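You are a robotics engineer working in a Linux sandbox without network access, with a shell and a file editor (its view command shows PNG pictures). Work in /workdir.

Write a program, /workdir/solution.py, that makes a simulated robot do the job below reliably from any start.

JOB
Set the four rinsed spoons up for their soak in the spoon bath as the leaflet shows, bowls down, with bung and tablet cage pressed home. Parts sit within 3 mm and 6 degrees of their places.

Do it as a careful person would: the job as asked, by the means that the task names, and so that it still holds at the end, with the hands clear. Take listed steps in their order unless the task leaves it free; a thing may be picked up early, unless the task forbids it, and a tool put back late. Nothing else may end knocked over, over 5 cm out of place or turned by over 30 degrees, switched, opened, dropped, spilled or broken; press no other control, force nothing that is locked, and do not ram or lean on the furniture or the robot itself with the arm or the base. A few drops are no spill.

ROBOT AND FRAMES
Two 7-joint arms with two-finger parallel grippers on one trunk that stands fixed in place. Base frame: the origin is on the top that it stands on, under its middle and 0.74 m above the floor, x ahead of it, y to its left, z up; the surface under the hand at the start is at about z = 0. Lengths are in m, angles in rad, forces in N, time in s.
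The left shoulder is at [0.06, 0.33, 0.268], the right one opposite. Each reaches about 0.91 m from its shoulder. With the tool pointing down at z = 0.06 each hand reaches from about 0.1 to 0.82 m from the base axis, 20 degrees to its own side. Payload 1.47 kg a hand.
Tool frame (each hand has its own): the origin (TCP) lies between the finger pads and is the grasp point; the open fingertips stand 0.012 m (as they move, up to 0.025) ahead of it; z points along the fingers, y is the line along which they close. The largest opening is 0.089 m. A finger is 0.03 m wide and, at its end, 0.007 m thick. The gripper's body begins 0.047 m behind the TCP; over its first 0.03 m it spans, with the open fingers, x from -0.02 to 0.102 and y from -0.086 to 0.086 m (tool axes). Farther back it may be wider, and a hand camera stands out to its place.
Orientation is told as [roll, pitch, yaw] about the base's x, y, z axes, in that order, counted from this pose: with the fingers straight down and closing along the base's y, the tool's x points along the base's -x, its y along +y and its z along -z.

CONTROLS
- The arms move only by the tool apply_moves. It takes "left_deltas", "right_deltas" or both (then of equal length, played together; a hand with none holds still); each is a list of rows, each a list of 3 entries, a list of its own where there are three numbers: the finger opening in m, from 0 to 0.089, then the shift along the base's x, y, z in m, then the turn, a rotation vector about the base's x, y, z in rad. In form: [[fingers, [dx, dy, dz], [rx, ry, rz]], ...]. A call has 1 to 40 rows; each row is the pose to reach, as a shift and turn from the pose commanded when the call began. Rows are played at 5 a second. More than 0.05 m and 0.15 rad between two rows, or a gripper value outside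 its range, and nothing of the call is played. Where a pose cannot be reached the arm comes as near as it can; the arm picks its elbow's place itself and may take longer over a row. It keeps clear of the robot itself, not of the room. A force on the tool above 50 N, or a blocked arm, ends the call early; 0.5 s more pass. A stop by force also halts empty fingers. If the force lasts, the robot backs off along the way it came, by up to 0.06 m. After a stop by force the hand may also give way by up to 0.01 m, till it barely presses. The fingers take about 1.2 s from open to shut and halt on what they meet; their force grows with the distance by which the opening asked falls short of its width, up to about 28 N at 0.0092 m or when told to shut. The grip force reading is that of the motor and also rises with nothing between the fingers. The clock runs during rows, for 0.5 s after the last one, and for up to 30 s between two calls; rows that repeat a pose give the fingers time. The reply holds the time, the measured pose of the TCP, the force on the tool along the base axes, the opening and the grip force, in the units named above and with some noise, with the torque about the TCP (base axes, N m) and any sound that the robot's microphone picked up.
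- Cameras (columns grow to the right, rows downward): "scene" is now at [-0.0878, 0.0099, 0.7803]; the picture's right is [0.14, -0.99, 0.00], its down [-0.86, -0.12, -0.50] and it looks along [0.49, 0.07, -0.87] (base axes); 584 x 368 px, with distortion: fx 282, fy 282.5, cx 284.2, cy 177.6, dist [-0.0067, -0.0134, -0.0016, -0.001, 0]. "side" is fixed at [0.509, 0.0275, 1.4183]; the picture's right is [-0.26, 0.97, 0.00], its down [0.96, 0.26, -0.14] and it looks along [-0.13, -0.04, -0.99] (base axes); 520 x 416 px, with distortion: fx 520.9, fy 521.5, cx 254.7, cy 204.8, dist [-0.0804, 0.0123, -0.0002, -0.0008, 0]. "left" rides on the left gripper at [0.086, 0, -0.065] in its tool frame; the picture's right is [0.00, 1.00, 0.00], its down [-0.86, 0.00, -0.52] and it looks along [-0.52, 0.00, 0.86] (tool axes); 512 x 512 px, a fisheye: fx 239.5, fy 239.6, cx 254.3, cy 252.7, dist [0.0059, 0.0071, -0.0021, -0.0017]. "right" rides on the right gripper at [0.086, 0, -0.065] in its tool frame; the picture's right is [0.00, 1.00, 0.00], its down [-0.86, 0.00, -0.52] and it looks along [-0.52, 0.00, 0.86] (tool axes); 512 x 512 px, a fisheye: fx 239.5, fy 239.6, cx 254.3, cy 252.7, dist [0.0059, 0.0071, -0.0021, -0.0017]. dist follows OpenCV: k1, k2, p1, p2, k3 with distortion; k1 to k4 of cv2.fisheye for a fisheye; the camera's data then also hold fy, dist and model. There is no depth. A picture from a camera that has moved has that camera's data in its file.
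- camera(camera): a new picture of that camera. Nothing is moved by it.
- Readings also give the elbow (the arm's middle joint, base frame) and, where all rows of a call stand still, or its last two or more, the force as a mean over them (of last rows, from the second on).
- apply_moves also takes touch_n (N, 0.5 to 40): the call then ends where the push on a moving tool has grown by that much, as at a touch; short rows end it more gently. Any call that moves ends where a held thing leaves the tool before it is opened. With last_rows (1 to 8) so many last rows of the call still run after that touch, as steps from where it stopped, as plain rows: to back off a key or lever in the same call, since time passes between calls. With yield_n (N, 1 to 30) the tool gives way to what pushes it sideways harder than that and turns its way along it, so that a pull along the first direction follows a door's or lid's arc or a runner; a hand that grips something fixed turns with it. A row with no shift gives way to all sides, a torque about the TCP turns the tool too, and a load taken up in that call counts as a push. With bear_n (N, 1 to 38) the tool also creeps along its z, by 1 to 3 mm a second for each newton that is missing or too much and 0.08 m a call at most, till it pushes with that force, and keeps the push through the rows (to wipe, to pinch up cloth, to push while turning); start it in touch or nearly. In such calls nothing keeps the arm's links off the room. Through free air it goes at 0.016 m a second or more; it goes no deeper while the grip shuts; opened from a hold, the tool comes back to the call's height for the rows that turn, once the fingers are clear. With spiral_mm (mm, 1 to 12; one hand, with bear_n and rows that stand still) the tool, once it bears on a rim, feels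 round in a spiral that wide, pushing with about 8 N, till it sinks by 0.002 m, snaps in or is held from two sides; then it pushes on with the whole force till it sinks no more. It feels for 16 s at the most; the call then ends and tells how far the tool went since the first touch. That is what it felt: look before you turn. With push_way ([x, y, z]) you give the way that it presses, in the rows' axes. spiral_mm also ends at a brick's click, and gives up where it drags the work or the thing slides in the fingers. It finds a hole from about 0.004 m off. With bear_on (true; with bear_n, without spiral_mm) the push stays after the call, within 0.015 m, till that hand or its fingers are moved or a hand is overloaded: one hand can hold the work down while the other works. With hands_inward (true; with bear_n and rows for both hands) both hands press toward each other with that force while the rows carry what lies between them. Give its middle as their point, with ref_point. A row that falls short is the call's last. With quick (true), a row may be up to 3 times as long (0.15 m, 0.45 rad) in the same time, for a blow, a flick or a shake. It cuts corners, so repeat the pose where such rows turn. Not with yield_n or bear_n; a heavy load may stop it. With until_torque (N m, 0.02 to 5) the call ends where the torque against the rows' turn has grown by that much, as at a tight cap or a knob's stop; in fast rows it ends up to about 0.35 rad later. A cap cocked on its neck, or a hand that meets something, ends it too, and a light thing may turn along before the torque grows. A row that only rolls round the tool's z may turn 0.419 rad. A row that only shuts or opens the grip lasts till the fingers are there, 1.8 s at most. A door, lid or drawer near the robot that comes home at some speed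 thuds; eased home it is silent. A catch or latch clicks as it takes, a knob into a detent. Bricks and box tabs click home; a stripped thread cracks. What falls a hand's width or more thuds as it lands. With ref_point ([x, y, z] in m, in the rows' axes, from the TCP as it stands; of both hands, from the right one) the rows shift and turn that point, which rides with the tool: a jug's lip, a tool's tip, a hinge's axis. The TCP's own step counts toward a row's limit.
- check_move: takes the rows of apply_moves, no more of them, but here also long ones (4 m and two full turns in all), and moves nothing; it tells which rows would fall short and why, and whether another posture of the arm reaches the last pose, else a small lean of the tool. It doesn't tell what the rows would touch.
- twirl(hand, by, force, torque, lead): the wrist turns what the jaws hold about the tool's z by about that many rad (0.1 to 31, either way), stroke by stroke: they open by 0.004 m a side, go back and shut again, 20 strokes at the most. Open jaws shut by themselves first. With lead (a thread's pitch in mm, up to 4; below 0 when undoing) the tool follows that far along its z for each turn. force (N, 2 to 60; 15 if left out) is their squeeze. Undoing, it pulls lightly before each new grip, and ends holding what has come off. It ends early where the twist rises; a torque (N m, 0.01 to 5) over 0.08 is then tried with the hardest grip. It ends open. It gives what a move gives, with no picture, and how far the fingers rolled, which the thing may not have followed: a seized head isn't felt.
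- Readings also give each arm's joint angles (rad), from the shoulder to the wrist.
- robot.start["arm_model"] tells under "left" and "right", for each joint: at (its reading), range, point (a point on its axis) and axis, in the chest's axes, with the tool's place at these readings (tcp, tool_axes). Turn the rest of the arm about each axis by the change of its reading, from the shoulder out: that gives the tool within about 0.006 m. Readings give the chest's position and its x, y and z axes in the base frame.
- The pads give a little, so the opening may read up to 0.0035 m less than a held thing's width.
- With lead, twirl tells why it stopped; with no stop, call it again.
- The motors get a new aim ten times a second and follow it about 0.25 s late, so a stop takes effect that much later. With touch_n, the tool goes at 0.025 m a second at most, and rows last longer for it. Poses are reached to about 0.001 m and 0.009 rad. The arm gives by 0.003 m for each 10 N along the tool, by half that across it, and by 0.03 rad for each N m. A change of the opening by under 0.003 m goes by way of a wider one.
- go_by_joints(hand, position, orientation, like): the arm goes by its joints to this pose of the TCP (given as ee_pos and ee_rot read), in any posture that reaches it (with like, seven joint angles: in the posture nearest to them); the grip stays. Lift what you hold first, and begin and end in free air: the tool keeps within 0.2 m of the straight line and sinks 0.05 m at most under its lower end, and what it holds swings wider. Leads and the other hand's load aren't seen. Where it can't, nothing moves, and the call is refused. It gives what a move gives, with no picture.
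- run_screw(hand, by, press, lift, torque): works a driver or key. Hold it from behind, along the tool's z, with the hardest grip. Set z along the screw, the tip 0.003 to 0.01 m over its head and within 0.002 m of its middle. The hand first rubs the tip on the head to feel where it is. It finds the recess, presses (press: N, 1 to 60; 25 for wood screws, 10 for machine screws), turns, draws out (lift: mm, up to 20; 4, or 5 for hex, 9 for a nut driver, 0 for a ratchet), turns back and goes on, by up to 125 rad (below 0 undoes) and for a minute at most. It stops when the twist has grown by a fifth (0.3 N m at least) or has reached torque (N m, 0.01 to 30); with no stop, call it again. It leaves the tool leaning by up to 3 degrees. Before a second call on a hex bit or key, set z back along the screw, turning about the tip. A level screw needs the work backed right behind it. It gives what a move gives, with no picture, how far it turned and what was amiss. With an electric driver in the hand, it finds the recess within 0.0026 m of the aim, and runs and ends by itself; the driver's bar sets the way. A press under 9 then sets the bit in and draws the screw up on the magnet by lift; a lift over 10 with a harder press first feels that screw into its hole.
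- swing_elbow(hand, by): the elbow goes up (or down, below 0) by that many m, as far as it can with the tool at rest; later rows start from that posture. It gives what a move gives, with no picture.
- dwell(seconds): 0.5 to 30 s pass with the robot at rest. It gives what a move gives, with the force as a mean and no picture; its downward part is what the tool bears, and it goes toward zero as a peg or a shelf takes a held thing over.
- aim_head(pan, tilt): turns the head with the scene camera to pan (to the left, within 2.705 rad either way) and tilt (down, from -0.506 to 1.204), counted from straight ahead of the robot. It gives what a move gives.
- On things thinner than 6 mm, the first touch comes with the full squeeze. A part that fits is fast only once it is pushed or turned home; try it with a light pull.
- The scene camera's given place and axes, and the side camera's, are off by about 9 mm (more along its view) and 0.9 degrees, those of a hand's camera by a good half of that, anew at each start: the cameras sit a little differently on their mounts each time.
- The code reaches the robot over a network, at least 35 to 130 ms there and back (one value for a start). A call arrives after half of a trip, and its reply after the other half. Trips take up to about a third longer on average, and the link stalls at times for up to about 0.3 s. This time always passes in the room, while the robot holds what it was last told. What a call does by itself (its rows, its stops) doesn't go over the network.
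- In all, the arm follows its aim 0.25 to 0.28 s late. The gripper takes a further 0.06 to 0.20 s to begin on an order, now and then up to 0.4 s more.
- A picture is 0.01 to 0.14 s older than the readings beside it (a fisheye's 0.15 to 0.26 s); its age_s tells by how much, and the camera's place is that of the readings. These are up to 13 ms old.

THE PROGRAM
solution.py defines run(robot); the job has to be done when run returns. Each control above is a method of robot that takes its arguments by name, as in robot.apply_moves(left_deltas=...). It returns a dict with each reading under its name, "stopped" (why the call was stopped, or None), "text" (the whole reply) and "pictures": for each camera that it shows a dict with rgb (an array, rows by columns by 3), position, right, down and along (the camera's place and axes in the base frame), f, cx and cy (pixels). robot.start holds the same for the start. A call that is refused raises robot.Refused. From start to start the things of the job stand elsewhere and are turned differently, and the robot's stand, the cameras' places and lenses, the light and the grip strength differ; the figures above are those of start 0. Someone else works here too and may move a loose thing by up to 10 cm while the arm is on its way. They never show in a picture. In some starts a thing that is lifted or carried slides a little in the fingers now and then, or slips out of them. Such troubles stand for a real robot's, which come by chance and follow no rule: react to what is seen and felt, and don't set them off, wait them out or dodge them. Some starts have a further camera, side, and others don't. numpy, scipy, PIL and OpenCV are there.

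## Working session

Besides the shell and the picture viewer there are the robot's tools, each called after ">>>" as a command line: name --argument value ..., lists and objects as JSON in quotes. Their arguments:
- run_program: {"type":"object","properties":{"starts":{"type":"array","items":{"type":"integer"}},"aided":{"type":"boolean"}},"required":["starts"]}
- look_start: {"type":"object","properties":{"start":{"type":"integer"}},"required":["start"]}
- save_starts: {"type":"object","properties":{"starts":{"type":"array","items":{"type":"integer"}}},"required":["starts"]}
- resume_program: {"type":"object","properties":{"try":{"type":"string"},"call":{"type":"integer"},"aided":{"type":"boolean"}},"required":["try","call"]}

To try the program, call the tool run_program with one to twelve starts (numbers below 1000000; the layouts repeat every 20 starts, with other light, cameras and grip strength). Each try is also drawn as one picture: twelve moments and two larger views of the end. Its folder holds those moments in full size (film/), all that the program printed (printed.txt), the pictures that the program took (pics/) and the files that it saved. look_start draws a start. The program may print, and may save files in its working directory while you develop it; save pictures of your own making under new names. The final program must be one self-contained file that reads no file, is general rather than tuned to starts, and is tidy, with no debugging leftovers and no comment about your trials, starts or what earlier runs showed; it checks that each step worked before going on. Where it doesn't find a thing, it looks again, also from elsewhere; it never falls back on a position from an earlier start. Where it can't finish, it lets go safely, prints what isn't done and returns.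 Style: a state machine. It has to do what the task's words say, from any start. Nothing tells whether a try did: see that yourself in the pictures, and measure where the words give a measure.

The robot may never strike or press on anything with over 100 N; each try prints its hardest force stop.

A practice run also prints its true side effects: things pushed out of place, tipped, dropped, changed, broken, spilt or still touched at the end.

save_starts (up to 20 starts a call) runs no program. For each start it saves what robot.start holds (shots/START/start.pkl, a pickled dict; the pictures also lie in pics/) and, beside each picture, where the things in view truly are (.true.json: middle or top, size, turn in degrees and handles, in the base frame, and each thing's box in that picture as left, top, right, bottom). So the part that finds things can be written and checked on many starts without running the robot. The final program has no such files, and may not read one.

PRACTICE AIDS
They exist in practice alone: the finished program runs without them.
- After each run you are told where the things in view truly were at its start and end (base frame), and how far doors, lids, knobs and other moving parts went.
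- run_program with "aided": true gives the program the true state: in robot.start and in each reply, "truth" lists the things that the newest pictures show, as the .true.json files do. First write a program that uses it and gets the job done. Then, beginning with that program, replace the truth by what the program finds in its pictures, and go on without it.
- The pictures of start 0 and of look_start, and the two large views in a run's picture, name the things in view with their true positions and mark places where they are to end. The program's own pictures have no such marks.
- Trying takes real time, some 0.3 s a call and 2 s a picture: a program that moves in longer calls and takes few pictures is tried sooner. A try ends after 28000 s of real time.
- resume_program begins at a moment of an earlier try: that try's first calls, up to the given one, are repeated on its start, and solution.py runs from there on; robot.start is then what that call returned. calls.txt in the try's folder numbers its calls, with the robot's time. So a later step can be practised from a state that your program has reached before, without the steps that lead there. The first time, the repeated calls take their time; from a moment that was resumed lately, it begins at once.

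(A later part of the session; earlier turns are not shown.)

```bash
cd /workdir; cat src/c_search.py
```

```text
# ---------------------------------------------------------------- finding things

CELL = 2.5 * MM


def some(items, count):
    """At most that many of the items, evenly spread."""
    return items[np.linspace(0, len(items) - 1, min(count, len(items))).astype(int)]


def tone(colours):
    """Log brightness and two hues from a view's colours."""
    light = np.maximum(colours[..., :1], 0.02)
    return np.concatenate([np.log(light + 0.03), colours[..., 1:] / (light + 0.15)], -1)


def likeness(tones, colour):
    """1 where the tones lie between the colour's two limits, falling to 0 outside."""
    low, high = np.array(colour, np.float32)
    outside = np.maximum(low - tones, 0) + np.maximum(tones - high, 0)
    return np.exp(-np.sum((outside / np.array([0.3, 0.1, 0.1], np.float32)) ** 2, -1))


class Overhead:
    """A view redrawn as if its camera looked straight down."""
    HALF, FOCUS = 260, 190

    def __init__(self, view):
        self.eye = view.camera.pos
        u, v = np.mgrid[-self.HALF:self.HALF, -self.HALF:self.HALF][::-1] / self.FOCUS
        pixels = view.pixels(self.eye + np.dstack([u, v, -np.ones_like(u)]))
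        self.tones = tone(view.colours(pixels))
        self.valid = cv2.erode(view.sees(pixels).astype(np.float32), np.ones((3, 3)))
        self.trust = self.valid / (1 + (u ** 2 + v ** 2) ** 3).astype(np.float32)

    def features(self, blur):
        """Edge direction (as a doubled angle), tones and ones, all weighted by trust."""
        gx, gy = (cv2.Sobel(self.tones, -1, *order, scale=1 / 8) for order in ((1, 0), (0, 1)))
        xx, xy, yy = (np.sum(a * b, 2) for a, b in ((gx, gx), (gx, gy), (gy, gy)))
        edges = cv2.GaussianBlur(np.dstack([xx - yy, 2 * xy]) / (xx + yy + 0.025 ** 2)[..., None], (0, 0), blur)
        return np.dstack([edges, self.tones, np.ones_like(xx)]) * self.trust[..., None]

    def onto(self, image, corner, size, height):
        """The image laid on a level grid at that height."""
        scale = self.FOCUS / (self.eye[2] - height)
        warp = np.c_[np.eye(2) * CELL * scale, self.HALF + (corner - self.eye[:2]) * scale]
        return cv2.warpAffine(image, warp, size, flags=cv2.INTER_LINEAR | cv2.WARP_INVERSE_MAP)


class Chart:
    """What several views agree on, level by level, over a rectangle of the table."""
    LEVEL, BORDER = 4 * MM, 66

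    def __init__(self, views, low, high, blur=0.7):
        self.low = np.array(low[:2], float)
        self.size = ((np.array(high[:2]) - self.low) / CELL).astype(int) + 1
        self.layers = [(sheet, sheet.features(blur)) for sheet in map(Overhead, views)]
        self.levels = {}

    def level(self, index):
        if index not in self.levels:
            total = sum(sheet.onto(image, self.low - self.BORDER * CELL, (self.size + 2 * self.BORDER).tolist(), index * self.LEVEL)
                        for sheet, image in self.layers)
            count = total[..., 5:]
            self.levels[index] = (total[..., :2] / (count + 0.15 * len(self.layers) ** 0.5)).transpose(2, 0, 1).copy(), \
                total[..., 2:5] / (count + 1e-3)
        return self.levels[index]

    def search(self, shape, colour, attitudes, yaws, count):
        """The best places, apart from each other, for the shape in any of the attitudes and yaws."""
        best, choice = np.zeros(self.size[::-1], np.float32), np.zeros(self.size[::-1], int)
        poses, alike = [], {}
        for attitude in attitudes:
            eye = (~attitude)([1e-3, 2e-3, 10])
            index = shape.outline(eye)
            index = index[np.hypot(*(shape.tangents[index] @ attitude.axes.T)[:, :2].T) > 0.7]
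            lengthwise = np.abs(shape.tangents[index, 0]) > 0.95
            index = np.r_[some(index[lengthwise], 28), some(index[~lengthwise], 16)]
            skin = shape.skin[~shape.hides(eye, shape.skin)][:12 if colour else 0]
            for yaw in yaws:
                pose = Pose(axes=turn(yaw * Z)) * attitude
                doubled = 2 * bearing(pose.axes @ shape.tangents[index].T)
                score = np.zeros_like(best)
                for (level, window), angle in zip(self.windows(pose(shape.points[index])), doubled):
                    for layer, weight in zip(self.level(level)[0], (np.cos(angle), np.sin(angle))):
                        cv2.scaleAdd(layer[window], -weight / len(index), score, score)
                if colour:
                    match = np.zeros_like(best)
                    for level, window in self.windows(pose(skin)):
                        if level not in alike:
                            alike[level] = likeness(self.level(level)[1], colour)
                        match += alike[level][window]
                    score *= 0.2 + 0.8 * match / len(skin)
                choice[score > best] = len(poses)
                np.maximum(best, score, out=best)
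                poses.append(pose)
        rows, cols = np.nonzero((best == cv2.dilate(best, np.ones((7, 7)))) & (best > 0))
        return [(poses[choice[rows[i], cols[i]]] + [*(self.low + CELL * np.array([cols[i], rows[i]])), 0], best[rows[i], cols[i]])
                for i in np.argsort(-best[rows, cols])[:count]]

    def windows(self, points):
        for col, row, level in (points / [CELL, CELL, self.LEVEL] + [self.BORDER, self.BORDER, 0]).round().astype(int):
            yield level, np.s_[row:row + self.size[1], col:col + self.size[0]]


def find_bath(views, low, high, rough=False):
    """The bath's pose, up to a quarter turn, and its score; rough allows for an uncorrected mount."""
    places = Chart(views, low, high, blur=2).search(BATH, None, [Pose()], np.radians(np.arange(0, 90, 2)), 2)
    spread = [0.01, 0.01, 0.01, 0.01, 0.01, 0.05] if rough else [0.01, 0.01, 0.001, 0.001, 0.001, 0.05]
    fits = [fit(BATH, pose.nudged([0, 0, 0, 0, 0, yaw]), views, spread, (8, 5, 3, 2)) for pose, _ in places for yaw in (0, np.pi / 2)]
    return max(fits, key=lambda found: found[1], default=(None, 0.0))


def nearest_turn(pose, like):
    """The quarter turn of the pose that is nearest to the other."""
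    return pose.nudged([0, 0, 0, 0, 0, np.round(pose.offset(like)[5] / (np.pi / 2)) * np.pi / 2])


def calibrate(views, guess):
    """Corrects the mount that the views share from the empty bath; returns the bath's pose and score."""
    mount, corners = views[0].mount, np.array([[-105, -105, 52], [105, -105, 52], [105, 105, 52], [-105, 105, 52]]) * MM
    sightings = [(view, *find_bath([view], guess.pos - 0.06, guess.pos + 0.06, rough=True)) for view in views]
    sightings = [(view.nominal, ~view.camera * nearest_turn(pose, guess)) for view, pose, score in sightings if score > 0.5]
    if len(sightings) < 3:
        return guess, 0.0

    def misfit(steps):
        places = [(camera.nudged(steps[:6]) * seen)(corners) for camera, seen in sightings]
        return np.r_[np.ravel(places - (guess + steps[6:9]).nudged([0, 0, 0, 0, 0, steps[9]])(corners)) / (2 * MM),
                     steps[:6] / 0.01, (guess.pos[2] + steps[8]) / MM]

    guess = Pose(guess.pos, turn(bearing(guess.axes[:, 0]) * Z))
    steps = least_squares(misfit, np.zeros(10), loss="soft_l1", x_scale=0.01).x
    mount[:] = steps[:6]

    def drain_light(pose):
        spots = [(view, view.pixels(pose([[*DRAIN, 8]] * np.array(MM)))) for view in views]
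        return np.median([view.colours(spot[None])[0, 0, 0] for view, spot in spots if view.sees(spot)[0]] or [9])

    pose = min(((guess + steps[6:9]).nudged([0, 0, 0, 0, 0, steps[9] + n * np.pi / 2]) for n in range(4)), key=drain_light)
    pose, marks = fit(FLOOR_MARKS, pose + -pose.pos[2] * Z, views, [0.01, 0.01, 2e-4, 2e-4, 2e-4, 0.1], (8, 6, 4, 3), mount=mount)
    pose, rim = fit(BATH, pose, views, [0.01, 0.01, 0.002, 0.002, 0.002, 0.1], (4, 3, 2, 1.5, 1.5), mount=mount)
    return pose, min(marks, rim)


def relief(views):
    """Points on whatever stands on the table, by stereo between level views a few centimetres apart."""
    first, *others = sheets = [Overhead(view) for view in views]
    images = [s.tones - cv2.GaussianBlur(s.tones, (0, 0), 4) for s in sheets]
    size, top = first.valid.shape, first.eye[2]
    nearness = np.arange(1 / (top + 0.03), 1 / 0.09, 0.09)
    heights = top - 1 / nearness
    costs = np.zeros((len(heights), *size), np.float16)
    for cost, height in zip(costs, heights):
        errors = []
        for sheet, image in zip(others, images[1:]):
            scale = (top - height) / (sheet.eye[2] - height)
            warp = np.c_[np.eye(2) * scale, first.HALF * (1 - scale) + (first.eye - sheet.eye)[:2] * first.FOCUS / (sheet.eye[2] - height)]
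            moved, valid = (cv2.warpAffine(a, warp, size, flags=cv2.INTER_LINEAR | cv2.WARP_INVERSE_MAP) for a in (image, sheet.valid))
            gap, power = (cv2.blur(cv2.transform(a, np.ones((1, 3))), (7, 7)) for a in ((moved - images[0]) ** 2, moved ** 2 + images[0] ** 2))
            errors.append(np.where(valid > 0.99, (gap + 0.0005) / (power + 0.0005), 1))
        cost[:] = np.mean(errors, 0)
    slope = np.hypot(*(cv2.Sobel(first.tones[..., 0], -1, *order, scale=1 / 8) for order in ((1, 0), (0, 1))))
    rows, cols = np.nonzero((slope > 0.03) & (first.valid > 0))
    costs = costs[:, rows, cols]
    best = costs[1:-1].argmin(0) + 1
    below, least, above = (costs[best + step, np.arange(len(best))].astype(float) for step in (-1, 0, 1))
    rival = np.where(np.abs(np.arange(len(heights))[:, None] - best) > 3, costs, 1).min(0)
    index = best + np.clip((below - above) / (2 * np.maximum(below - 2 * least + above, 1e-4)), -0.5, 0.5)
    rays = np.c_[(cols - first.HALF) / first.FOCUS, (rows - first.HALF) / first.FOCUS, -np.ones(len(rows))]
    points = first.eye + rays / np.interp(index, np.arange(len(heights)), nearness)[:, None]
    points = points[(least < 0.2) & (rival > 2 * least + 0.1) & (points[:, 2] > 8 * MM)]
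    return points[cKDTree(points).query_ball_point(points, 8 * MM, return_length=True) > 12]
```

```bash
cd /workdir; cat src/d_arm.py src/e_parts.py
```

```text
# ---------------------------------------------------------------- the arms

WIDE, HIGH = 0.089, 0.28


def tool_yaw(axes):
    return np.arctan2(-axes[0, 1], axes[1, 1])


def backed(tool, height):
    """The tool drawn back along its fingers, or nearly, until it is that high."""
    way = -tool.axes[:, 2] * [1, 1, 0] / max(-tool.axes[2, 2], 0.8) + Z
    rise = max(height - tool.pos[2], 0)
    return tool + (way * min(rise, 0.12) + Z * max(rise - 0.12, 0))


class Arm:
    """One arm: its readings, its kinematics and its ways to move."""

    def __init__(self, robot, side):
        self.robot, self.side = robot, side
        self.model = {key: np.array(value) for key, value in robot.start["arm_model"][side].items()}
        self.chest = Pose(robot.start["chest position"], np.transpose(robot.start["chest axes"]))
        self.shoulder = self.chest(self.model["point"][0])
        self.outward = np.sign(self.shoulder[1])
        self.mount, self.bias = np.zeros(6), np.zeros(3)
        self.grip = WIDE
        self.take(robot.start)

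    def take(self, reply):
        self.reply = reply
        angles = Rotation.from_euler("xyz", reply[self.side + "_ee_rot"])
        self.tool = Pose(reply[self.side + "_ee_pos"] - self.bias, angles.as_matrix() @ TOOL_DOWN)
        self.width = reply[self.side + "_grip_width"]
        self.joints = np.array(reply[self.side + "_joint angles"])
        self.force = np.array(reply.get(self.side + "_mean force", reply[self.side + "_ft_force"]))
        return reply

    def forward(self, joints):
        """The tool's pose at these joint angles, and its Jacobian."""
        link, points, axes = self.chest, [], []
        for point, axis, angle in zip(self.model["point"], self.model["axis"], joints - self.model["at"]):
            points.append(link(point))
            axes.append(link.axes @ axis)
            step = turn(axis * angle)
            link = link * Pose(point - step @ point, step)
        tool = link * Pose(self.model["tcp"], self.model["tool_axes"].T)
        return tool, np.vstack([np.cross(axes, tool.pos - points).T, np.transpose(axes)])

    def facing(self, pos):
        """The tool's yaw at which the camera points away from the shoulder."""
        return bearing(pos - self.shoulder) + np.pi

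    def twist(self, tool):
        return wrap(tool_yaw(tool.axes) - self.facing(tool.pos))

    def posture(self, goal):
        """How strained the arm is at the goal (infinite if out of reach), and its joint angles there."""
        mirror = -self.model["axis"][0][2]
        low, high = self.model["range"].T + np.array([[0.1], [-0.1]])
        best = (np.inf, None)
        for swivel in (0.0, -0.7, 0.7):
            q = np.array([-mirror * bearing(goal.pos - self.shoulder) - swivel, -0.3, swivel, 2.2, swivel / 2, 1.2, mirror * self.twist(goal)])
            for _ in range(30):
                tool, jacobian = self.forward(q)
                error = np.r_[goal.pos - tool.pos, cv2.Rodrigues(goal.axes @ tool.axes.T)[0].ravel()]
                weight = np.array([0, 0, 1, 0, 1, 0, 0]) + 400.0 * ((q < low) | (q > high))
                wish = np.where(weight > 1, np.clip(q, low, high), 0) - q
                step = np.linalg.solve(1e6 * jacobian.T @ jacobian + np.diag(weight + 2), 1e6 * jacobian.T @ error + weight * wish)
                q = q + step * min(1.0, 0.4 / np.abs(step).max())
                if np.abs(step).max() < 0.004:
                    break
            if np.linalg.norm(error) < 0.002 and np.maximum(low - q, q - high).max() < 0.06:
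                strain = q[2] ** 2 + q[4] ** 2 + 4 * max(0, abs(q[6]) - 2.5) + 4 * max(0, 0.9 - q[3]) + 2 * max(0, q[3] - 2.8)
                best = min(best, (strain, q), key=lambda option: option[0])
                if strain < 0.3:
                    break
        return best

    def path(self, start, goal, step):
        """Poses on a straight line, turning the way round that the wrist can go."""
        spin = self.twist(goal) - self.twist(start) + wrap(self.facing(goal.pos) - self.facing(start.pos))
        direct = wrap(spin)
        spin = direct if abs(direct) < 0.4 else spin
        lean = turn_vector(turn(-spin * Z) @ goal.axes @ start.axes.T)
        count = int(max(np.linalg.norm(goal.pos - start.pos) / step, (abs(spin) + np.linalg.norm(lean)) / 0.12)) + 1
        return [Pose(start.pos + k * (goal.pos - start.pos), turn(k * spin * Z) @ turn(k * lean) @ start.axes)
                for k in np.arange(1, count + 1) / count]

    def rows(self, poses):
        return {self.side + "_deltas": [[float(self.grip), (pose.pos - self.tool.pos).tolist(),
                                         turn_vector(pose.axes @ self.tool.axes.T).tolist()] for pose in poses]}

    def play(self, poses, **options):
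        return self.take(self.robot.apply_moves(**self.rows(poses), **options))

    def can_reach(self, goal):
        """Whether the robot itself leaves room for the tool at the goal."""
        text = self.robot.check_move(**self.rows([goal]))["text"]
        return "fall short" not in text or "another posture" in text

    def at(self, goal, shift=3 * MM, angle=0.03):
        offset = self.tool.offset(goal)
        return np.linalg.norm(offset[:3]) < shift and np.linalg.norm(offset[3:]) < angle

    def move(self, goal, step=0.03, rest=0, **options):
        """Goes straight to the goal; returns whether it got there unstopped."""
        while True:
            poses = self.path(self.tool, goal, step) + [goal] * rest
            if self.play(poses[:24], **options)["stopped"]:
                return False
            if len(poses) <= 24:
                return self.at(goal, 8 * MM, 0.06)
            if not self.at(poses[23], 8 * MM, 0.06):
                return False

    def settle(self, goal):
        """Goes to the goal as exactly as it can."""
        for _ in range(3):
            if self.at(goal, 0.5 * MM, 0.004) or not self.move(goal, 0.015, rest=1):
                break
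        return self.at(goal)

    def fingers(self, opening):
        self.grip = opening
        self.play([self.tool])

    def swing(self, goal):
        """Goes by the joints through free air; returns whether it got there."""
        _, joints = self.posture(goal)
        if joints is None:
            return False
        try:
            self.take(self.robot.go_by_joints(hand=self.side, position=(goal.pos + self.bias).tolist(), like=joints.tolist(),
                                              orientation=Rotation.from_matrix(goal.axes @ TOOL_DOWN).as_euler("xyz").tolist()))
        except self.robot.Refused:
            return False
        return self.at(goal, 8 * MM, 0.06)

    def rise(self):
        """Draws back to above everything on the table."""
        if self.tool.pos[2] < HIGH - 0.03:
            self.move(backed(self.tool, HIGH))

    def park(self):
        rest = Pose([0.30, 0.50 * self.outward, 0.36], tool_axes(1.9 * self.outward))
        if not self.at(rest, 0.02, 0.2):
            self.rise()
            self.swing(rest)

    def look(self):
        self.take(self.robot.dwell(seconds=0.5))
        picture = self.robot.camera(camera=self.side)["pictures"][self.side]
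        return View(picture, self.tool + self.bias, self.width, self.mount).mapped(Pose(-self.bias))

    def viewpoint(self, eye, twist, pitch):
        axes = tool_axes(self.facing(eye) + twist * self.outward, pitch)
        return Pose(eye - axes @ CAMERA_PLACE, axes)


# ---------------------------------------------------------------- the parts

WHITE, BLACK = [(0.1, -0.04, -0.08), (1, 0.04, 0.08)], [(-3, -0.05, -0.05), (-0.7, 0.05, 0.06)]
GREEN, BLUE = [(-0.8, -0.8, -0.2), (0.1, -0.4, 0.05)], [(-1.5, -0.1, 0.2), (-0.2, 0.05, 0.9)]
BROWN, RED = [(-3, 0, -0.1), (-0.7, 0.15, 0.03)], [(-1, 0.6, -0.7), (0, 1.3, -0.3)]
STEEL = [(-0.6, -0.04, -0.05), (1, 0.04, 0.06)]


@dataclass(eq=False)
class Part:
    """One thing to set into the bath. Sizes are in mm, in its own frame: x along it, z up from its foot."""
    name: str
    shape: Shape
    colour: list
    seat: tuple  # x, y, z and yaw in the bath's frame
    rests: tuple  # heights at which it stands at first
    holds: list  # x, fingertip height and width of each place to grip it
    typical: float  # what a good sighting scores
    snaps: bool = False
    pose: Pose = None
    seated: bool = False
    tries: int = 0
    failed: list = field(default_factory=list)

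    @property
    def round(self):
        return self.shape in (BUNG, TABLET, CAGE)

    @property
    def yaws(self):
        return [0.0] if self.round else np.radians(np.arange(0, 360, 3) if self.shape is SPOON else np.arange(0, 180, 2))

    def seats(self, bath):
        """All its poses in the bath that look like the leaflet."""
        count = 1 if self.shape is SPOON else 16 if self.shape in (BUNG, TABLET) else 2
        return [bath * Pose(np.array(self.seat[:3]) * MM, turn((self.seat[3] + n * 2 * np.pi / count) * Z)) for n in range(count)]

    def misplacement(self, pose, bath):
        """Distance and angle between the pose and its seat."""
        offset = min((seat.offset(pose) for seat in self.seats(bath)), key=lambda step: np.linalg.norm(step[3:]))
        return np.linalg.norm(offset[:3]), np.linalg.norm(offset[3:5 if self.round else 6])


def list_parts():
    """The parts in the leaflet's order."""
    comb_holds = [(x, 12, 4.7) for x in (0, -20, 20, -40, 40, -55, 55)]
    spoons = [("white spoon", WHITE, -70.5), ("first brown spoon", BROWN, -23.5), ("second brown spoon", BROWN, 23.5), ("red spoon", RED, 70.5)]
    return [Part("bung", BUNG, BLACK, (*DRAIN, 7, 0), (0,), [(0, 8, 15.7)], 0.28, snaps=True),
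            Part("tablet", TABLET, WHITE, (*RING, 6, 0), (0,), [(0, 5, 22.6)], 0.38),
            Part("tablet cage", CAGE, GREEN, (*RING, 6, 0), (0,), [(0, 4, 36.5)], 0.5, snaps=True),
            Part("blue comb", comb(12.4), BLUE, (0, 33, 6, 0), (0, 4), comb_holds, 0.15),
            Part("white comb", comb(22.7), WHITE, (0, -67, 6, 0), (0, 4), comb_holds, 0.13),
            *(Part(name, SPOON, colour, (x, -1.4, 25, np.pi / 2), (23, 0), [(12.5, -0.4, 9.1)], 0.26) for name, colour, x in spoons),
            Part("weight bar", BAR, STEEL, (0, -17, 31, 0), (0, 4), [(0, 14, 8.1), (-47, 2, 8.1), (47, 2, 8.1)], 0.17)]


def turned_to_slots(pose, views):
    """The cage's pose turned to match its slots, and how clearly they show."""
    grid = np.array([[[x, y, 17] for x in np.arange(-3, 4) * 3.25] for y in range(-6, 7, 3)]) * MM
    poses = [pose.nudged([0, 0, 0, 0, 0, yaw]) for yaw in np.radians(np.arange(0, 180, 1.5))]
    points = np.array([p(grid) for p in poses]).reshape(-1, 7, 3)
    stripes = np.array([1, -2, 2, -2, 2, -2, 1]) / 6
    contrasts = [(tone(view.colours(view.pixels(points)))[..., 0] @ stripes).reshape(len(poses), -1).mean(1)
                 for view in views if view.shows(pose(grid[2])).all()] or [np.zeros(len(poses))]
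    best = np.argmax(np.sum(contrasts, 0))
    return poses[best], np.max(contrasts, 0)[best]


def refine(part, pose, views, spread, screens=(), reaches=(4, 3, 2, 1.5)):
    """Fits the part to the nearest views; returns its pose and a score that also counts the cage's slots."""
    views = sorted(views, key=lambda view: np.linalg.norm(view.camera.pos - pose.pos))[:5]
    pose, score = fit(part.shape, pose, views, spread, reaches, screens)
    if part.shape is CAGE:
        pose, clarity = turned_to_slots(pose, views)
        score *= np.clip(clarity / 0.06, 0.2, 1)
    return pose, score


def sightings(part, chart, views, attitudes, spread, free):
    """Poses at which the part may lie, with a quality near 1 for a true one, the best first."""
    found = []
    places = [place for place in chart.search(part.shape, part.colour, attitudes, part.yaws, 40) if free(place[0])]
    for pose, agreement in places[:6]:
        pose, score = refine(part, pose, views, spread)
        found.append((score * agreement / part.typical, pose))
    return sorted(found, key=lambda sighting: -sighting[0])


def slides(part, held, views):
    """Where the part may now sit in the fingers (in the tool's frame), the likeliest first."""
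    views, ends = [view.mapped(~view.tool) for view in views], part.shape.across(held.axes[1])
    guesses = [(0, 0, 1.0)] + [(x, 0, 0.8) for x in range(-14, 15, 2) if x] + [(0, z, 0.8) for z in range(2, 11, 2)]
    if not part.round:
        guesses += [(x, z, 0.65) for x in range(-10, 11, 2) for z in (4, 7) if x]
    found = []
    for x, z, chance in guesses:
        pose, score = fit(ends, held + [x * MM, 0, z * MM], views, [7e-4, 7e-4 if part.round else 2e-4, 4e-4, 1e-3, 7e-3, 1e-3], (3, 2, 2))
        found.append((score * chance, pose))
    return [pose for _, pose in sorted(found, key=lambda guess: -guess[0])]
```

```bash
cd /workdir; cat src/f_plan.py; cat src/dbg.py
```

```text
# ---------------------------------------------------------------- planning


def posts(points):
    """The highest point over each small patch of the table, with a post of points under it."""
    points = points[np.argsort(-points[:, 2])]
    tops = points[np.unique((points[:, :2] / (4 * MM)).round(), axis=0, return_index=True)[1]]
    return np.concatenate([tops[tops[:, 2] > drop] - drop * Z for drop in np.arange(0, 0.5, 0.02)])


def robot_posts(arms):
    """Points on the head's mast and on the columns that carry the arms."""
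    circle = np.array([heading(angle) for angle in np.arange(0, 2 * np.pi, 0.15)])
    rings = [0.058 * circle + 0.45 * Z, 0.035 * circle + [0.043, 0, 0.45]]
    rings += [radius * circle + [*arm.shoulder[:2], top] for arm in arms for radius, top in ((0.062, 0.33), (0.071, 0.015))]
    return posts(np.concatenate(rings))


def gripper_prisms(opening):
    """The gripper and the way it came: (x from, x to, half width, front, margin) in the tool's frame."""
    fingers = [(-0.015, 0.015, opening / 2 + out * MM, tip_reach(opening) - up * MM, 0)
               for up, out in ((0, 8), (15, 11), (35, 17), (45, 33))]
    return np.array(fingers + [(-0.02, 0.102, 0.086, -0.047, 4 * MM), (-0.048, 0.048, 0.048, -0.077, 6 * MM)], np.float32)


def clearance(tool, opening, obstacles):
    """The gap between the gripper and the nearest obstacle point, below 0 where they overlap."""
    x, y, z = (~tool)(obstacles).astype(np.float32).T
    near = (np.abs(x - 0.03) < 0.12) & (np.abs(y) < 0.125) & (z < 0.065)
    x, y, z = x[near], np.abs(y[near]), z[near]
    return min(np.max([low - x, x - high, y - half, z - front], 0).min(initial=0.04) - margin
               for low, high, half, front, margin in gripper_prisms(opening))


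def lowest(tool, opening):
    """The height of the gripper's lowest corner."""
    return min(tool([x, side * half, front])[2] - margin for low, high, half, front, margin in gripper_prisms(opening)
               for x in (low, high) for side in (1, -1))


def crowding(gap):
    """What it costs to work with so small a gap."""
    return 3 * max(0, 1 - gap / (7 * MM)) ** 2 + max(0, 1 - gap / (20 * MM))


def around(points, centre, radius=0.28):
    return points[np.linalg.norm(points[:, :2] - centre[:2], axis=1) < radius]


@dataclass(eq=False)
class Grasp:
    hold: Pose  # the tool in the part's frame
    width: float
    opening: float
    cost: float
    arm: Arm = None


def upright_grasps(part, arms):
    """The grasps from above in which the part can go into the bath."""
    yaws = [0, np.pi]
    if part.round:
        column = min(arms, key=lambda arm: np.linalg.norm(arm.shoulder - part.pose.pos)).shoulder
        yaws = bearing((~part.pose)(column * [1, 1, 0])) + np.arange(24) * np.pi / 12
    for (x, tips, width), yaw, pitch, gap in itertools.product(part.holds, yaws, (0, 0.2, -0.2, 0.4, -0.38, -0.55, 0.6, 0.9), (9, 5)):
        axes = tool_axes(yaw, pitch)
        raised = 0 if part.shape is SPOON else max(0, 15 * abs(np.sin(pitch)) + 1.5 - tips)
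        hold = Pose(np.array([x, 0, tips + raised]) * MM - tip_reach(width * MM) * axes[:, 2], axes)
        cost = 3 * abs(pitch) + 0.3 * raised + 0.012 * abs(x - part.holds[0][0]) + 0.1 * (9 - gap) + 2 * (tips < part.holds[0][1])
        yield Grasp(hold, width * MM, (width + 2 * gap) * MM, cost)


import json, time as _time, traceback, pickle
LOG = []
TAG = ['']
JOB = []
def _j(v):
    if isinstance(v, Pose): return dict(pos=v.pos.tolist(), axes=v.axes.tolist())
    if isinstance(v, np.ndarray): return v.tolist()
    if isinstance(v, (np.floating, np.integer, np.bool_)): return v.item()
    if isinstance(v, (list, tuple)): return [_j(u) for u in v]
    if isinstance(v, dict): return {k: _j(u) for k, u in v.items()}
    if isinstance(v, (str, int, float, bool)) or v is None: return v
    return getattr(v, 'name', getattr(v, 'side', None))
def note(tag, **k): LOG.append(dict(tag=tag, **_j(k)))
class Spy:
    def __init__(self, robot): self.r, self.start, self.Refused, self.n, self.pic = robot, robot.start, robot.Refused, 0, 0
    def __getattr__(self, name):
        def call(**k):
            self.n += 1
            try: r = getattr(self.r, name)(**k)
            except self.Refused as e:
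                note('refused', call=name, n=self.n, why=str(e)[:200]); raise
            if name == 'camera':
                self.pic += 1; a = [a for a in JOB[0].arms if a.side == k['camera']][0]
                note(TAG[0], pic=self.pic, n=self.n, side=a.side, pos=a.tool.pos + a.bias, axes=a.tool.axes, w=a.width, truth=r.get('truth', []), mount=a.mount, bias=a.bias)
            elif name == 'check_move': note('check', n=self.n, text=r['text'])
            elif name != 'dwell':
                s = k.get('hand') or ('left' if 'left_deltas' in k else 'right')
                note('call', call=name, n=self.n, side=s, t=r['time'], pos=r[s + '_ee_pos'], rot=r[s + '_ee_rot'], w=r[s + '_grip_width'], F=r[s + '_ft_force'], T=r[s + '_torque'], q=r[s + '_joint angles'], stop=r['stopped'], heard=r.get('heard'),
                     opt={a: b for a, b in k.items() if a in ('touch_n', 'bear_n', 'spiral_mm')}, text=[l for l in r['text'].split('\n') if not l.startswith(('left_', 'right_', 'chest', 'head', 'time', 'truth', 'stopped', 'heard'))])
            return r
        return call
def _state(name):
    f = getattr(Job, name)
    def g(self):
        TAG[0] = name; t = _time.process_time()
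        note('state', state=name, name=self.part and self.part.name, n=self.arms[0].robot.n, pose=self.part and self.part.pose, bath=self.bath, held=self.held)
        r = f(self); note('cpu', state=name, s=_time.process_time() - t)
        if name == 'survey' and self.clutter is not None:
            note('parts', poses={p.name: p.pose for p in self.parts}, mounts={a.side: a.mount for a in self.arms}, bias={a.side: a.bias for a in self.arms}, bath=self.bath); np.save('clutter.npy', self.clutter.astype(np.float32))
        return r
    g.__name__ = name; setattr(Job, name, g)
for _n in 'survey choose find reach grip withdraw carry insert release verify put_back dropped finish hand_over stage inspect'.split():
    if hasattr(Job, _n): _state(_n)
def _spy(owner, name, show):
    f = getattr(owner, name) if owner else globals()[name]
    def g(*a, **k):
        r = f(*a, **k); note(name, **show(a, r)); return r
    setattr(owner, name, g) if owner else globals().__setitem__(name, g)
_spy(Job, 'plan', lambda a, r: dict(side=r.arm.side, tool=a[0].part.pose * r.hold, hold=r.hold, opening=r.opening, gap=clearance(a[0].part.pose * r.hold, r.opening, a[0].obstacles())))
_spy(Job, 'push_home', lambda a, r: dict(ok=r, goal=a[1], tool=a[0].arm.tool, seat=a[0].bath * a[0].seat))
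_spy(Job, 'track_bath', lambda a, r: dict(ok=r, bath=a[0].bath))
_spy(None, 'sightings', lambda a, r: dict(name=a[0].name, found=r[:3]))
_spy(None, 'slides', lambda a, r: dict(held=a[1], best=r[0]))
_refine = refine
def refine(*a, **k):
    r = _refine(*a, **k)
    if TAG[0] not in ('survey', 'find'): note('refine', name=a[0].name, was=a[1], pose=r[0], score=r[1])
    return r
def run(robot):
    job = Job(Spy(robot)); JOB.append(job)
    try: job.run()
    except Exception: print(traceback.format_exc()[-900:])
    finally: json.dump(LOG, open('log.json', 'w'))
```

```bash
cd /workdir; cat src/g_job.py
```

```text
# ---------------------------------------------------------------- the job

TABLE = np.array([0.02, -0.56]), np.array([0.74, 0.56])
# Eye, twist and pitch of the left hand's camera; the right hand mirrors them.
STATIONS = [([0.38, 0.40, 0.37], -1.6, 0.45), ([0.28, 0.24, 0.35], 0.0, 0.4), ([0.44, 0.22, 0.36], 1.6, 0.45), ([0.30, 0.02, 0.34], -0.9, 0.3)]
# Twist, distance, height and pitch of the views round the bath.
BATH_VIEWS = [(-2.14, 0.07, 0.20, 0.0), (-0.74, 0.0, 0.24, 0.45), (0.76, 0.07, 0.19, 0.0), (2.06, 0.02, 0.22, 0.3)]
STANDING = [4 * MM, 4 * MM, 0.7 * MM, 0.003, 0.003, 0.03]
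RELEASE_GAP = 9 * MM


class GiveUp(Exception):
    pass


class Job:
    """The state machine: each state is a method that returns the next one."""

    def __init__(self, robot):
        self.arms = [Arm(robot, side) for side in ("left", "right")]
        self.parts = list_parts()
        self.bath = self.clutter = self.part = self.grasp = self.held = None
        self.surveys = 0

    @property
    def arm(self):
        return self.grasp.arm

    # ---- what is known about the table

    def obstacles(self):
        """Points on everything but the part in work."""
        things = [self.clutter, self.bath(BATH.points), self.bath(GUIDES)]
        things += [part.pose(np.r_[part.shape.points, part.shape.skin]) for part in self.parts if part.pose and part is not self.part]
        return np.concatenate(things)

    def screens(self):
        return [(part.shape, part.pose) for part in self.parts if part.seated and part is not self.part]

    def is_free(self, part, pose):
        """Whether no other part is known to lie there."""
        middle = pose(part.shape.skin.mean(0))
        return all(np.linalg.norm(other.pose(other.shape.skin.mean(0)) - middle) > 9 * MM
                   for other in self.parts if other.pose and other is not part)

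    def spot(self, part, chart, views):
        """Looks for the part standing outside the bath; returns whether it was found."""
        attitudes = [Pose(height * MM * Z) for height in part.rests]
        found = sightings(part, chart, views, attitudes, [4 * MM, 4 * MM, 2 * MM, 0.003, 0.003, 0.03],
                          lambda pose: np.abs((~self.bath)(pose.pos)[:2]).max() > 0.115 and self.is_free(part, pose))
        if not found or found[0][0] < 0.55:
            return False
        pose = found[0][1]
        part.pose = Pose([*pose.pos[:2], min(part.rests, key=lambda h: abs(h * MM - pose.pos[2])) * MM], turn(bearing(pose.axes[:, 0]) * Z))
        return True

    def track_bath(self, views, screens):
        """Brings the pose of the bath and of what is in it up to date; returns whether it was seen."""
        spread = [5 * MM, 5 * MM, 0.7 * MM, 0.001, 0.001, 0.03]
        pose, score = fit(MARKED_BATH, self.bath, views, spread, (7, 4, 2.5, 1.5), screens)
        if score < 0.45:
            pose, _ = find_bath(views[-1:], self.bath.pos - 0.14, self.bath.pos + 0.14)
            pose, score = fit(MARKED_BATH, nearest_turn(pose or self.bath, self.bath), views[-1:], spread, (4, 2.5, 1.5))
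        if score < 0.4:
            return False
        for part in self.parts:
            if part.seated:
                part.pose = pose * ~self.bath * part.pose
        self.bath = pose
        return True

    # ---- moving about

    def use(self, arm):
        """Takes the other arm out of the way."""
        for other in self.arms:
            if other is not arm:
                other.park()

    def travel(self, arm, goal):
        """Takes the tool to the goal, over whatever is in the way; returns whether it got there."""
        obstacles = self.obstacles()
        load = self.held(some(self.part.shape.points, 80)) if self.held else None
        tree, start, routes = cKDTree(obstacles), arm.tool, []
        open_place = np.array([max(0.34, min(start.pos[0], goal.pos[0])), (start.pos[1] + goal.pos[1]) / 2])
        for extra, detour in itertools.product(np.arange(0, 0.21, 0.04), (False, True)):
            height = min(max(start.pos[2], goal.pos[2]) + extra, 0.36)
            stops = [backed(start, height), backed(goal, height)]
            if detour:
                stops[1:1] = [Pose([*open_place, height], stop.axes) for stop in stops]
            poses = [pose for a, b in zip(stops, stops[1:]) for pose in arm.path(a, b, 0.025)]
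            gaps = [clearance(pose, arm.width, obstacles) for pose in [stops[0], *poses]]
            if load is not None:
                gaps = np.minimum(gaps, [tree.query(pose(load), distance_upper_bound=0.04)[0].min() for pose in [stops[0], *poses]])
            routes.append((crowding(min(gaps) - 6 * MM) + 3 * extra + 0.3 * detour, stops))
            if min(routes, key=lambda route: route[0])[0] <= 3 * extra + 0.3 * detour:
                break
        for stop in [*min(routes, key=lambda route: route[0])[1], goal]:
            if not arm.at(stop) and not arm.move(stop, 0.025 if self.held else 0.04):
                break
        if not arm.at(goal, 8 * MM, 0.06) and not arm.reply["stopped"] and (self.holding() or not self.held):
            arm.move(backed(arm.tool, 0.2))
            return arm.swing(backed(goal, 0.2)) and arm.move(goal)
        return arm.at(goal, 8 * MM, 0.06)

    def holding(self):
        return self.held is not None and abs(self.arm.width - self.grasp.width) < min(4 * MM, self.grasp.width / 2)

    def best_seats(self, arm, hold, width, obstacles):
        """The part's seats with what each costs in this hold, the cheapest first."""
        options = []
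        for seat in self.part.seats(self.bath):
            tool = seat * hold
            cost = crowding(clearance(tool, width + RELEASE_GAP, obstacles) + 2 * MM) + 0.05 * abs(arm.twist(tool) - arm.twist(arm.tool))
            options.append((cost + 50 * (lowest(tool, width) < 6 * MM), seat))
        options.sort(key=lambda option: option[0])
        return sorted(((cost + arm.posture(seat * hold)[0], seat) for cost, seat in options[:4]), key=lambda option: option[0])

    def plan(self):
        """The cheapest grasp in which an arm can both take the part and seat it."""
        part, obstacles = self.part, self.obstacles()
        near_part, near_bath = around(obstacles, part.pose.pos), around(obstacles, self.bath.pos)
        queue = []
        for grasp in upright_grasps(part, self.arms):
            tool = part.pose * grasp.hold
            if lowest(tool, grasp.opening) > -1.5 * MM and tool.axes[2, 2] < -0.55:
                cost = grasp.cost + crowding(clearance(tool, grasp.opening, near_part))
                for arm in self.arms:
                    repeats = sum(arm is other and np.linalg.norm(tool.offset(old) * [30, 30, 30, 1, 1, 1]) < 0.3 for other, old in part.failed)
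                    extra = 2 * repeats + 3 * max(0, -arm.outward * tool.pos[1])
                    queue.append((cost + extra, len(queue), 0, replace(grasp, arm=arm)))
        heapq.heapify(queue)
        while queue and queue[0][0] < 25:
            cost, number, stage, grasp = heapq.heappop(queue)
            arm, tool = grasp.arm, part.pose * grasp.hold
            if stage == 0:
                heapq.heappush(queue, (cost + max(arm.posture(pose)[0] for pose in (tool, tool.nudged([0, 0, -0.1, 0, 0, 0]))), number, 1, grasp))
            elif stage == 1:
                heapq.heappush(queue, (cost + 0.5 * self.best_seats(arm, grasp.hold, grasp.width, near_bath)[0][0], number, 2, grasp))
            else:
                self.use(arm)
                if arm.can_reach(tool) and any(cost < np.inf and arm.can_reach(seat * grasp.hold)
                                               for cost, seat in self.best_seats(arm, grasp.hold, grasp.width, near_bath)):
                    return grasp
        raise GiveUp(f"no way to take hold of the {part.name}")

    # ---- the states

    def survey(self):
        """Both hands look over the table: camera mounts, bath, clutter and parts."""
        self.surveys += 1
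        if self.surveys > 3:
            raise GiveUp("the bath was not found")
        overview, points = [], []
        for arm in self.arms:
            self.use(arm)
            arm.mount, arm.bias, triples = np.zeros(6), np.zeros(3), []
            for eye, twist, pitch in STATIONS:
                station = arm.viewpoint(np.array(eye) * [1, arm.outward, 1], twist + 0.3 * (self.surveys - 1), pitch)
                if arm.swing(station):
                    triples.append([arm.look()])
                    for shift in (0.04 * X, -0.04 * arm.outward * Y):
                        arm.move(station + shift)
                        triples[-1].append(arm.look())
            views = [triple[0] for triple in triples]
            guess, _ = max((find_bath([view], (0.1, -0.25), (0.55, 0.25), rough=True) for view in views),
                           key=lambda found: found[1], default=(None, 0))
            if guess is None:
                return self.survey
            for twist, distance, height, pitch in BATH_VIEWS:
                eye = guess.pos * [1, 1, 0] - distance * heading(arm.facing(guess.pos) + twist * arm.outward) + height * Z
                if arm.swing(arm.viewpoint(eye, twist, pitch)):
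                    views.append(arm.look())
            arm.park()
            bath, score = calibrate(views, guess)
            if score < 0.5:
                return self.survey
            arm.bias = bath.pos[2] * Z
            arm.take(arm.reply)
            self.bath = bath + -arm.bias
            triples = [[view.mapped(Pose(-arm.bias)) for view in triple] for triple in triples]
            overview += [first for first, _, _ in triples]
            points += [relief([middle, first, last]) for first, middle, last in triples]
        chart = Chart(overview, *TABLE)
        for part in sorted(self.parts, key=lambda part: -part.typical):
            self.spot(part, chart, overview)
        points = np.concatenate(points)
        known = [self.bath(BATH.points), self.bath(GUIDES), self.bath(FLOOR_MARKS.points)]
        known += [part.pose(np.r_[part.shape.points, part.shape.skin]) for part in self.parts if part.pose]
        apart = cKDTree(np.concatenate(known) * [1, 1, 0.5]).query(points * [1, 1, 0.5])[0] > 9 * MM
        apart &= np.abs((~self.bath)(points)[:, :2]).max(1) > 0.112
        self.clutter = np.concatenate([posts(points[apart]), robot_posts(self.arms)])
        return self.choose

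    def choose(self):
        """Takes up the first part that is not yet in its place."""
        self.part = next((part for part in self.parts if not part.seated), None)
        if self.part is None:
            return self.finish
        self.part.tries += 1
        if self.part.tries > 10:
            raise GiveUp(f"the {self.part.name} would not go into its place")
        return self.reach if self.part.pose else self.find

    def find(self):
        """Looks for the part again: round where it was last, then all over the table."""
        raise GiveUp(f"the {self.part.name} was not found")

    def reach(self):
        """Brings the open fingers over the part and checks where it lies."""
        part = self.part
        self.grasp = self.plan()
        arm, tool = self.arm, part.pose * self.grasp.hold
        arm.grip = self.grasp.opening
        part.failed.append((arm, tool))
        if not self.travel(arm, tool.nudged([0, 0, -0.11, 0, 0, 0])):
            return self.choose
        views = []
        for back in (0.11, 0.05):
            goal = (part.pose * self.grasp.hold).nudged([0, 0, -back, 0, 0, 0])
            if views and not arm.move(goal, 0.005, touch_n=5):
                return self.withdraw
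            views.append(arm.look())
            pose, score = refine(part, part.pose, views, STANDING, self.screens(), (7, 4, 2.5, 1.5))
            if score < 0.22:
                part.failed.pop()
                arm.move(tool.nudged([0, 0, -0.11, 0, 0, 0]))
                return self.find
            if part.round:
                self.grasp.hold = Pose(axes=pose.axes.T @ part.pose.axes) * self.grasp.hold
            part.pose = pose
        return self.grip

    def grip(self):
        """Lowers the fingers round the part and shuts them."""
        arm, tool = self.arm, self.part.pose * self.grasp.hold
        arm.settle(tool.nudged([0, 0, -0.035, 0, 0, 0]))
        arm.move(tool, 0.005, touch_n=4)
        if np.linalg.norm(arm.tool.pos - tool.pos) > 2.5 * MM:
            return self.withdraw
        if not arm.reply["stopped"]:
            arm.settle(tool)
        arm.fingers(0.0)
        arm.play([arm.tool])
        self.held = ~self.grasp.hold + (~arm.tool)(tool.pos) * [1, 0, 1]
        if not self.holding():
            self.held = None
            arm.fingers(self.grasp.opening)
            return self.withdraw
        self.part.failed.pop()
        return self.carry

    def withdraw(self):
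        """Draws the empty fingers back from a grasp that did not come off."""
        self.arm.move(backed(self.arm.tool, 0.14), 0.015)
        return self.choose

    def carry(self):
        """Lifts the part and brings it over its seat."""
        arm, hold = self.arm, ~self.held
        arm.move(backed(arm.tool, arm.tool.pos[2] + 0.085 - min(self.part.pose.pos[2], 0.02)), 0.015)
        for cost, seat in self.best_seats(arm, hold, self.grasp.width, around(self.obstacles(), self.bath.pos)):
            if not self.holding():
                return self.dropped
            over = seat * hold + (0.085 - seat.pos[2]) * Z
            if cost < np.inf and arm.can_reach(seat * hold) and self.travel(arm, over):
                self.seat = ~self.bath * seat
                return self.insert
        return self.put_back if self.holding() else self.dropped

    def insert(self):
        """Measures bath and part, lowers the part till it touches and presses it home."""
        arm, part, views, missed = self.arm, self.part, [], []
        low = 0.03 if part.round else 0.058
        for attempt in range(9):
            views = views[-1:] + [arm.look()]
            if not self.holding():
                return self.dropped
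            if not self.track_bath(views[-1:], self.screens() + [(part.shape, arm.tool * self.held)]):
                return self.put_back
            seat = self.bath * self.seat
            if len(views) == 1 or np.linalg.norm((seat.pos - (arm.tool * self.held).pos)[:2]) > 0.02:
                if np.linalg.norm((seat.pos - (arm.tool * self.held).pos)[:2]) > 0.02:
                    self.travel(arm, seat * ~self.held + (0.085 - seat.pos[2]) * Z)
                    views = []
                else:
                    arm.move(seat * ~self.held + (low + 0.008 - seat.pos[2]) * Z, 0.015, rest=1)
                continue
            guesses = slides(part, self.held, views)
            held = next((pose for pose in guesses if all(abs(pose.pos[0] - x) > 2 * MM for x in missed)), guesses[0])
            held, _ = fit(part.shape, held, [view.mapped(~view.tool) for view in views], [1e-4, 1e-4, 1e-4, 1e-4, 1e-4, 1e-4] if part.round
                          else [1e-5, 7e-4, 1e-5, 1e-3, 1e-4, 5e-3], (3, 2))
            goal = seat * ~held
            arm.settle(goal + (low - seat.pos[2]) * Z)
            if self.push_home(goal):
                self.held = held
                return self.release
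            if not self.holding():
                return self.dropped
            if part.round and attempt > 1:
                missed.append(held.pos[0])
            arm.move(arm.tool + (goal.pos[2] + low + 0.003 * (attempt % 2) - seat.pos[2] - arm.tool.pos[2]) * Z, 0.015)
        return self.put_back

    def push_home(self, goal):
        """Lowers the tool toward the goal till the part bears; returns whether it is home."""
        arm = self.arm
        arm.move(goal + -6 * MM * Z, 0.003, touch_n=4)
        heard, short = str(arm.reply.get("heard")), arm.tool.pos[2] - goal.pos[2]
        if not self.part.snaps or short > 8 * MM:
            return self.holding() and short < (2 if self.part.round else 4) * MM
        arm.play([arm.tool] * 8, bear_n=11, push_way=[0, 0, -1])
        heard += str(arm.reply.get("heard"))
        arm.move(arm.tool + 3 * MM * Z)
        return "snap" in heard

    def release(self):
        """Lets go and draws the fingers out of the bath."""
        arm = self.arm
        self.part.pose, self.held = self.bath * self.seat, None
        arm.grip = self.grasp.width + RELEASE_GAP
        arm.play([arm.tool + (0.5 * MM + 0.3 * MM * max(0, arm.force[2] - 1)) * Z] * 4)
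        arm.move(arm.tool + (0.14 - arm.tool.pos[2]) * Z, 0.015)
        return self.verify

    def verify(self):
        """Checks by sight that the part sits where it should."""
        part = self.part
        self.arm.grip = 0.06
        self.arm.move(self.arm.tool + 0.02 * Z)
        views = [self.arm.look()]
        self.track_bath(views, self.screens() + [(part.shape, part.pose)])
        pose, score = refine(part, self.bath * self.seat, views, STANDING, self.screens(), (7, 4, 2.5, 1.5))
        distance, angle = part.misplacement(pose, self.bath)
        part.pose, part.seated = pose, part.snaps or (score > 0.2 and distance < 2.5 * MM and angle < 0.08)
        return self.choose if part.seated or score > 0.2 else self.find

    def put_back(self):
        raise GiveUp(f"the {self.part.name} would not go into its place")

    def dropped(self):
        """The part has left the fingers: notes where, and looks for it."""
        self.part.pose, self.held = self.arm.tool * self.held, None
        return self.find

    def finish(self):
        for arm in self.arms:
            arm.park()
        print("Done: all parts are in the bath.")

    def run(self):
        state = self.survey
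        try:
            while state:
                state = state()
        except GiveUp as trouble:
            print(f"Stopped: {trouble}. Not in place:", ", ".join(part.name for part in self.parts if not part.seated))


def run(robot):
    Job(robot).run()
```

View /workdir/start0/pics/000_scene.png

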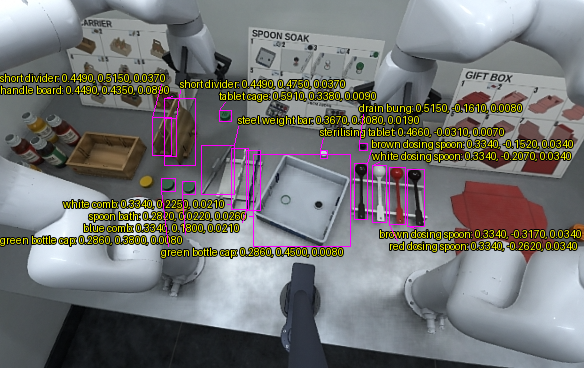

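```bash
cd /workdir; cat fake.py T.py dat.py mont.py; ls data/012_start4 | head; ls shots | head -30
```

```text
"""offline stand-in: kinematic robot that replays the pictures of a recorded survey"""
from T import *
import S
class Fake:
    class Refused(Exception): pass
    def __init__(s,d,start):
        s.start=pickle.load(open(f'shots/{start}/start.pkl','rb'));s.state={k:v for k,v in s.start.items() if k.startswith(('left','right'))};s.P=pics(d);s.i=0
    def r(s): return dict(s.state,stopped=None,time=0,text='')
    def go_by_joints(s,hand,position,orientation,like):
        s.state[hand+'_ee_pos']=position;s.state[hand+'_ee_rot']=orientation;return s.r()
    def apply_moves(s,**k):
        for h in('left','right'):
            if h+'_deltas' in k:
                g,d,r=k[h+'_deltas'][-1];s.state[h+'_ee_pos']=(np.array(s.state[h+'_ee_pos'])+d).tolist();s.state[h+'_grip_width']=g
                s.state[h+'_ee_rot']=(Rotation.from_rotvec(r)*Rotation.from_euler('xyz',s.state[h+'_ee_rot'])).as_euler('xyz').tolist()
        return s.r()
    def dwell(s,seconds): return s.r()
    def check_move(s,**k): return dict(text='ok')
    def camera(s,camera):
        e=s.P[s.i];s.i+=1;c=json.load(open(e['file'][:-4]+'.json'));c['rgb']=cv2.imread(e['file'])[:,:,::-1];return dict(pictures={camera:c})
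if __name__=='__main__':
    f=Fake(sys.argv[1],sys.argv[2]);j=Job(f);t=time.time();j.survey();print('survey',time.time()-t,len(j.clutter))
    for p in j.parts:
        j.part=p;t=time.time();g=j.plan();tool=p.pose*g.hold;t1=time.time()
        j.travel(g.arm,tool.nudged([0,0,-.11,0,0,0]))
        print(p.name,p.pose.pos*1000,g.arm.side,'yaw %.2f pitch %.2f'%(tool_yaw(tool.axes),np.arcsin(tool.axes[2,0])),g.hold.pos*1000,g.opening,'gap %.1f'%(1000*clearance(tool,g.opening,j.obstacles())),'%.1f %.1f'%(t1-t,time.time()-t1))
        p.pose=p.seats(j.bath)[0];p.seated=True
import sys,os,json,glob,time,pickle,numpy as np,cv2
np.set_printoptions(linewidth=200,suppress=True,precision=2)
src=''.join(open(f).read() for f in sorted(glob.glob('/workdir/src/[a-z]_*.py')))
open('/workdir/S.py','w').write(src)
from S import *
from dat import pics
from mont import mont,enh,grid
RUNS=sorted(glob.glob('/workdir/data/01[01]_start*'))
def mkview(e,mounts):
    c=json.load(open(e['file'][:-4]+'.json'));c['rgb']=cv2.imread(e['file'])[:,:,::-1]
    v=View(c,Pose(e['pos'],e['axes']),e['w'],mounts[e['side']]);v.e=e;return v
def tpose(t):
    return Pose([*t['centre'][:2],t['foot_top_z'][0]],turn(np.radians(t['yaw'])*Z))
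def truth0(P,name):
    for e in P:
        ts=[t for t in e['truth'] if t['name']==name]
        if ts: return ts
def draw(v,items,scale=2,box=None,mask=False):
    im=cv2.resize(enh(v.rgb[:,:,::-1]),None,fx=scale,fy=scale,interpolation=cv2.INTER_CUBIC)
    if mask:
        cs,_=cv2.findContours(cv2.resize(v.usable.astype(np.uint8),None,fx=scale,fy=scale,interpolation=cv2.INTER_NEAREST),cv2.RETR_LIST,cv2.CHAIN_APPROX_NONE);cv2.drawContours(im,cs,-1,(0,255,255),1)
    allp=[]
    for sh,p in items:
        i=sh.outline((~p)(v.camera.pos));q=(v.pixels(p(sh.points[i]))+.5)*scale-.5;allp.append(q)
        for u in q: cv2.circle(im,tuple((u*16).round().astype(int).tolist()),14,(0,0,255),-1,cv2.LINE_AA,4)
    if box:
        c=np.clip(np.median(allp[0],0),np.array(box)/2,512*scale-np.array(box)/2).astype(int);im=im[c[1]-box[1]//2:c[1]+box[1]//2,c[0]-box[0]//2:c[0]+box[0]//2]
    return im
def groups(P):
    G=[]
    for e in P:
        if e['name'] is None: continue
        if e['tag']=='stereo' and (not G or G[-1][-1]['tag']!='stereo'): G.append([])
        if G: G[-1].append(e)
    return G
def part_truth(g,tag='near'):
    e=([e for e in g if e['tag']==tag] or [None])[0]
    ts=[t for t in e['truth'] if t['name']==e['name']] if e else []
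    return min(ts,key=lambda t:np.linalg.norm(np.subtract(t['centre'],e['pos']))) if ts else None
SH={'drain bung':BUNG,'sterilising tablet':TABLET,'tablet cage':CAGE,'blue comb':comb(12.4),'white comb':comb(22.7),'steel weight bar':BAR,'white dosing spoon':SPOON,'brown dosing spoon':SPOON,'red dosing spoon':SPOON}
import json,glob,numpy as np
def pics(d):
    L=json.load(open(d+'/log.json'));fs=[f for f in sorted(glob.glob(d+'/pics/*.png')) if 'scene' not in f and '/000_' not in f]
    name=None;out=[]
    for e in L:
        if e['tag']=='part': name=e['name']
        if 'pic' in e: e['file']=fs[e['pic']-1];e['name']=name;out.append(e)
    return out
import cv2,numpy as np,sys
def mont(files,out,cols,scale=1.0,labels=None):
    ims=[cv2.imread(f) if isinstance(f,str) else f for f in files]
    ims=[cv2.resize(i,None,fx=scale,fy=scale,interpolation=cv2.INTER_CUBIC if scale>1 else cv2.INTER_AREA) for i in ims]
    h=max(i.shape[0] for i in ims);w=max(i.shape[1] for i in ims)
    rows=(len(ims)+cols-1)//cols
    M=np.zeros((rows*h,cols*w,3),np.uint8)
    for k,i in enumerate(ims):
        r,c=divmod(k,cols);M[r*h:r*h+i.shape[0],c*w:c*w+i.shape[1]]=i
        if labels: cv2.putText(M,str(labels[k]),(c*w+4,r*h+18),0,0.6,(0,255,255),2)
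    cv2.imwrite(out,M)
def enh(i,p=99.7):
    i=cv2.imread(i) if isinstance(i,str) else i
    return (255*np.clip(i/np.percentile(i,p),0,1)**0.8).astype(np.uint8)
def grid(im,res,c0,sg=(1,-1),step=0.01,col=(0,0,255),lab=1):
    h,w=im.shape[:2];o=im.copy()
    for ax,n in ((0,w),(1,h)):
        lo,hi=sorted((c0[ax]-n/2*res,c0[ax]+n/2*res))
        for k in range(int(np.ceil(lo/step)),int(hi/step)+1):
            q=int(round(n/2+sg[ax]*(k*step-c0[ax])/res))
            cv2.line(o,(q,0) if ax==0 else (0,q),(q,h) if ax==0 else (w,q),col,1)
            if k%lab==0: cv2.putText(im,f'{k*step*1000:.0f}',(q+1,12) if ax==0 else (1,q-2),0,0.4,(0,255,255),1)
    return cv2.addWeighted(im,0.7,o,0.3,0)
calls.txt
film
film.png
log.json
pics
printed.txt
pts.pkl
solution.py
0
1
10
11
12
13
14
15
16
17
18
19
2
3
4
5
6
7
8
9
```

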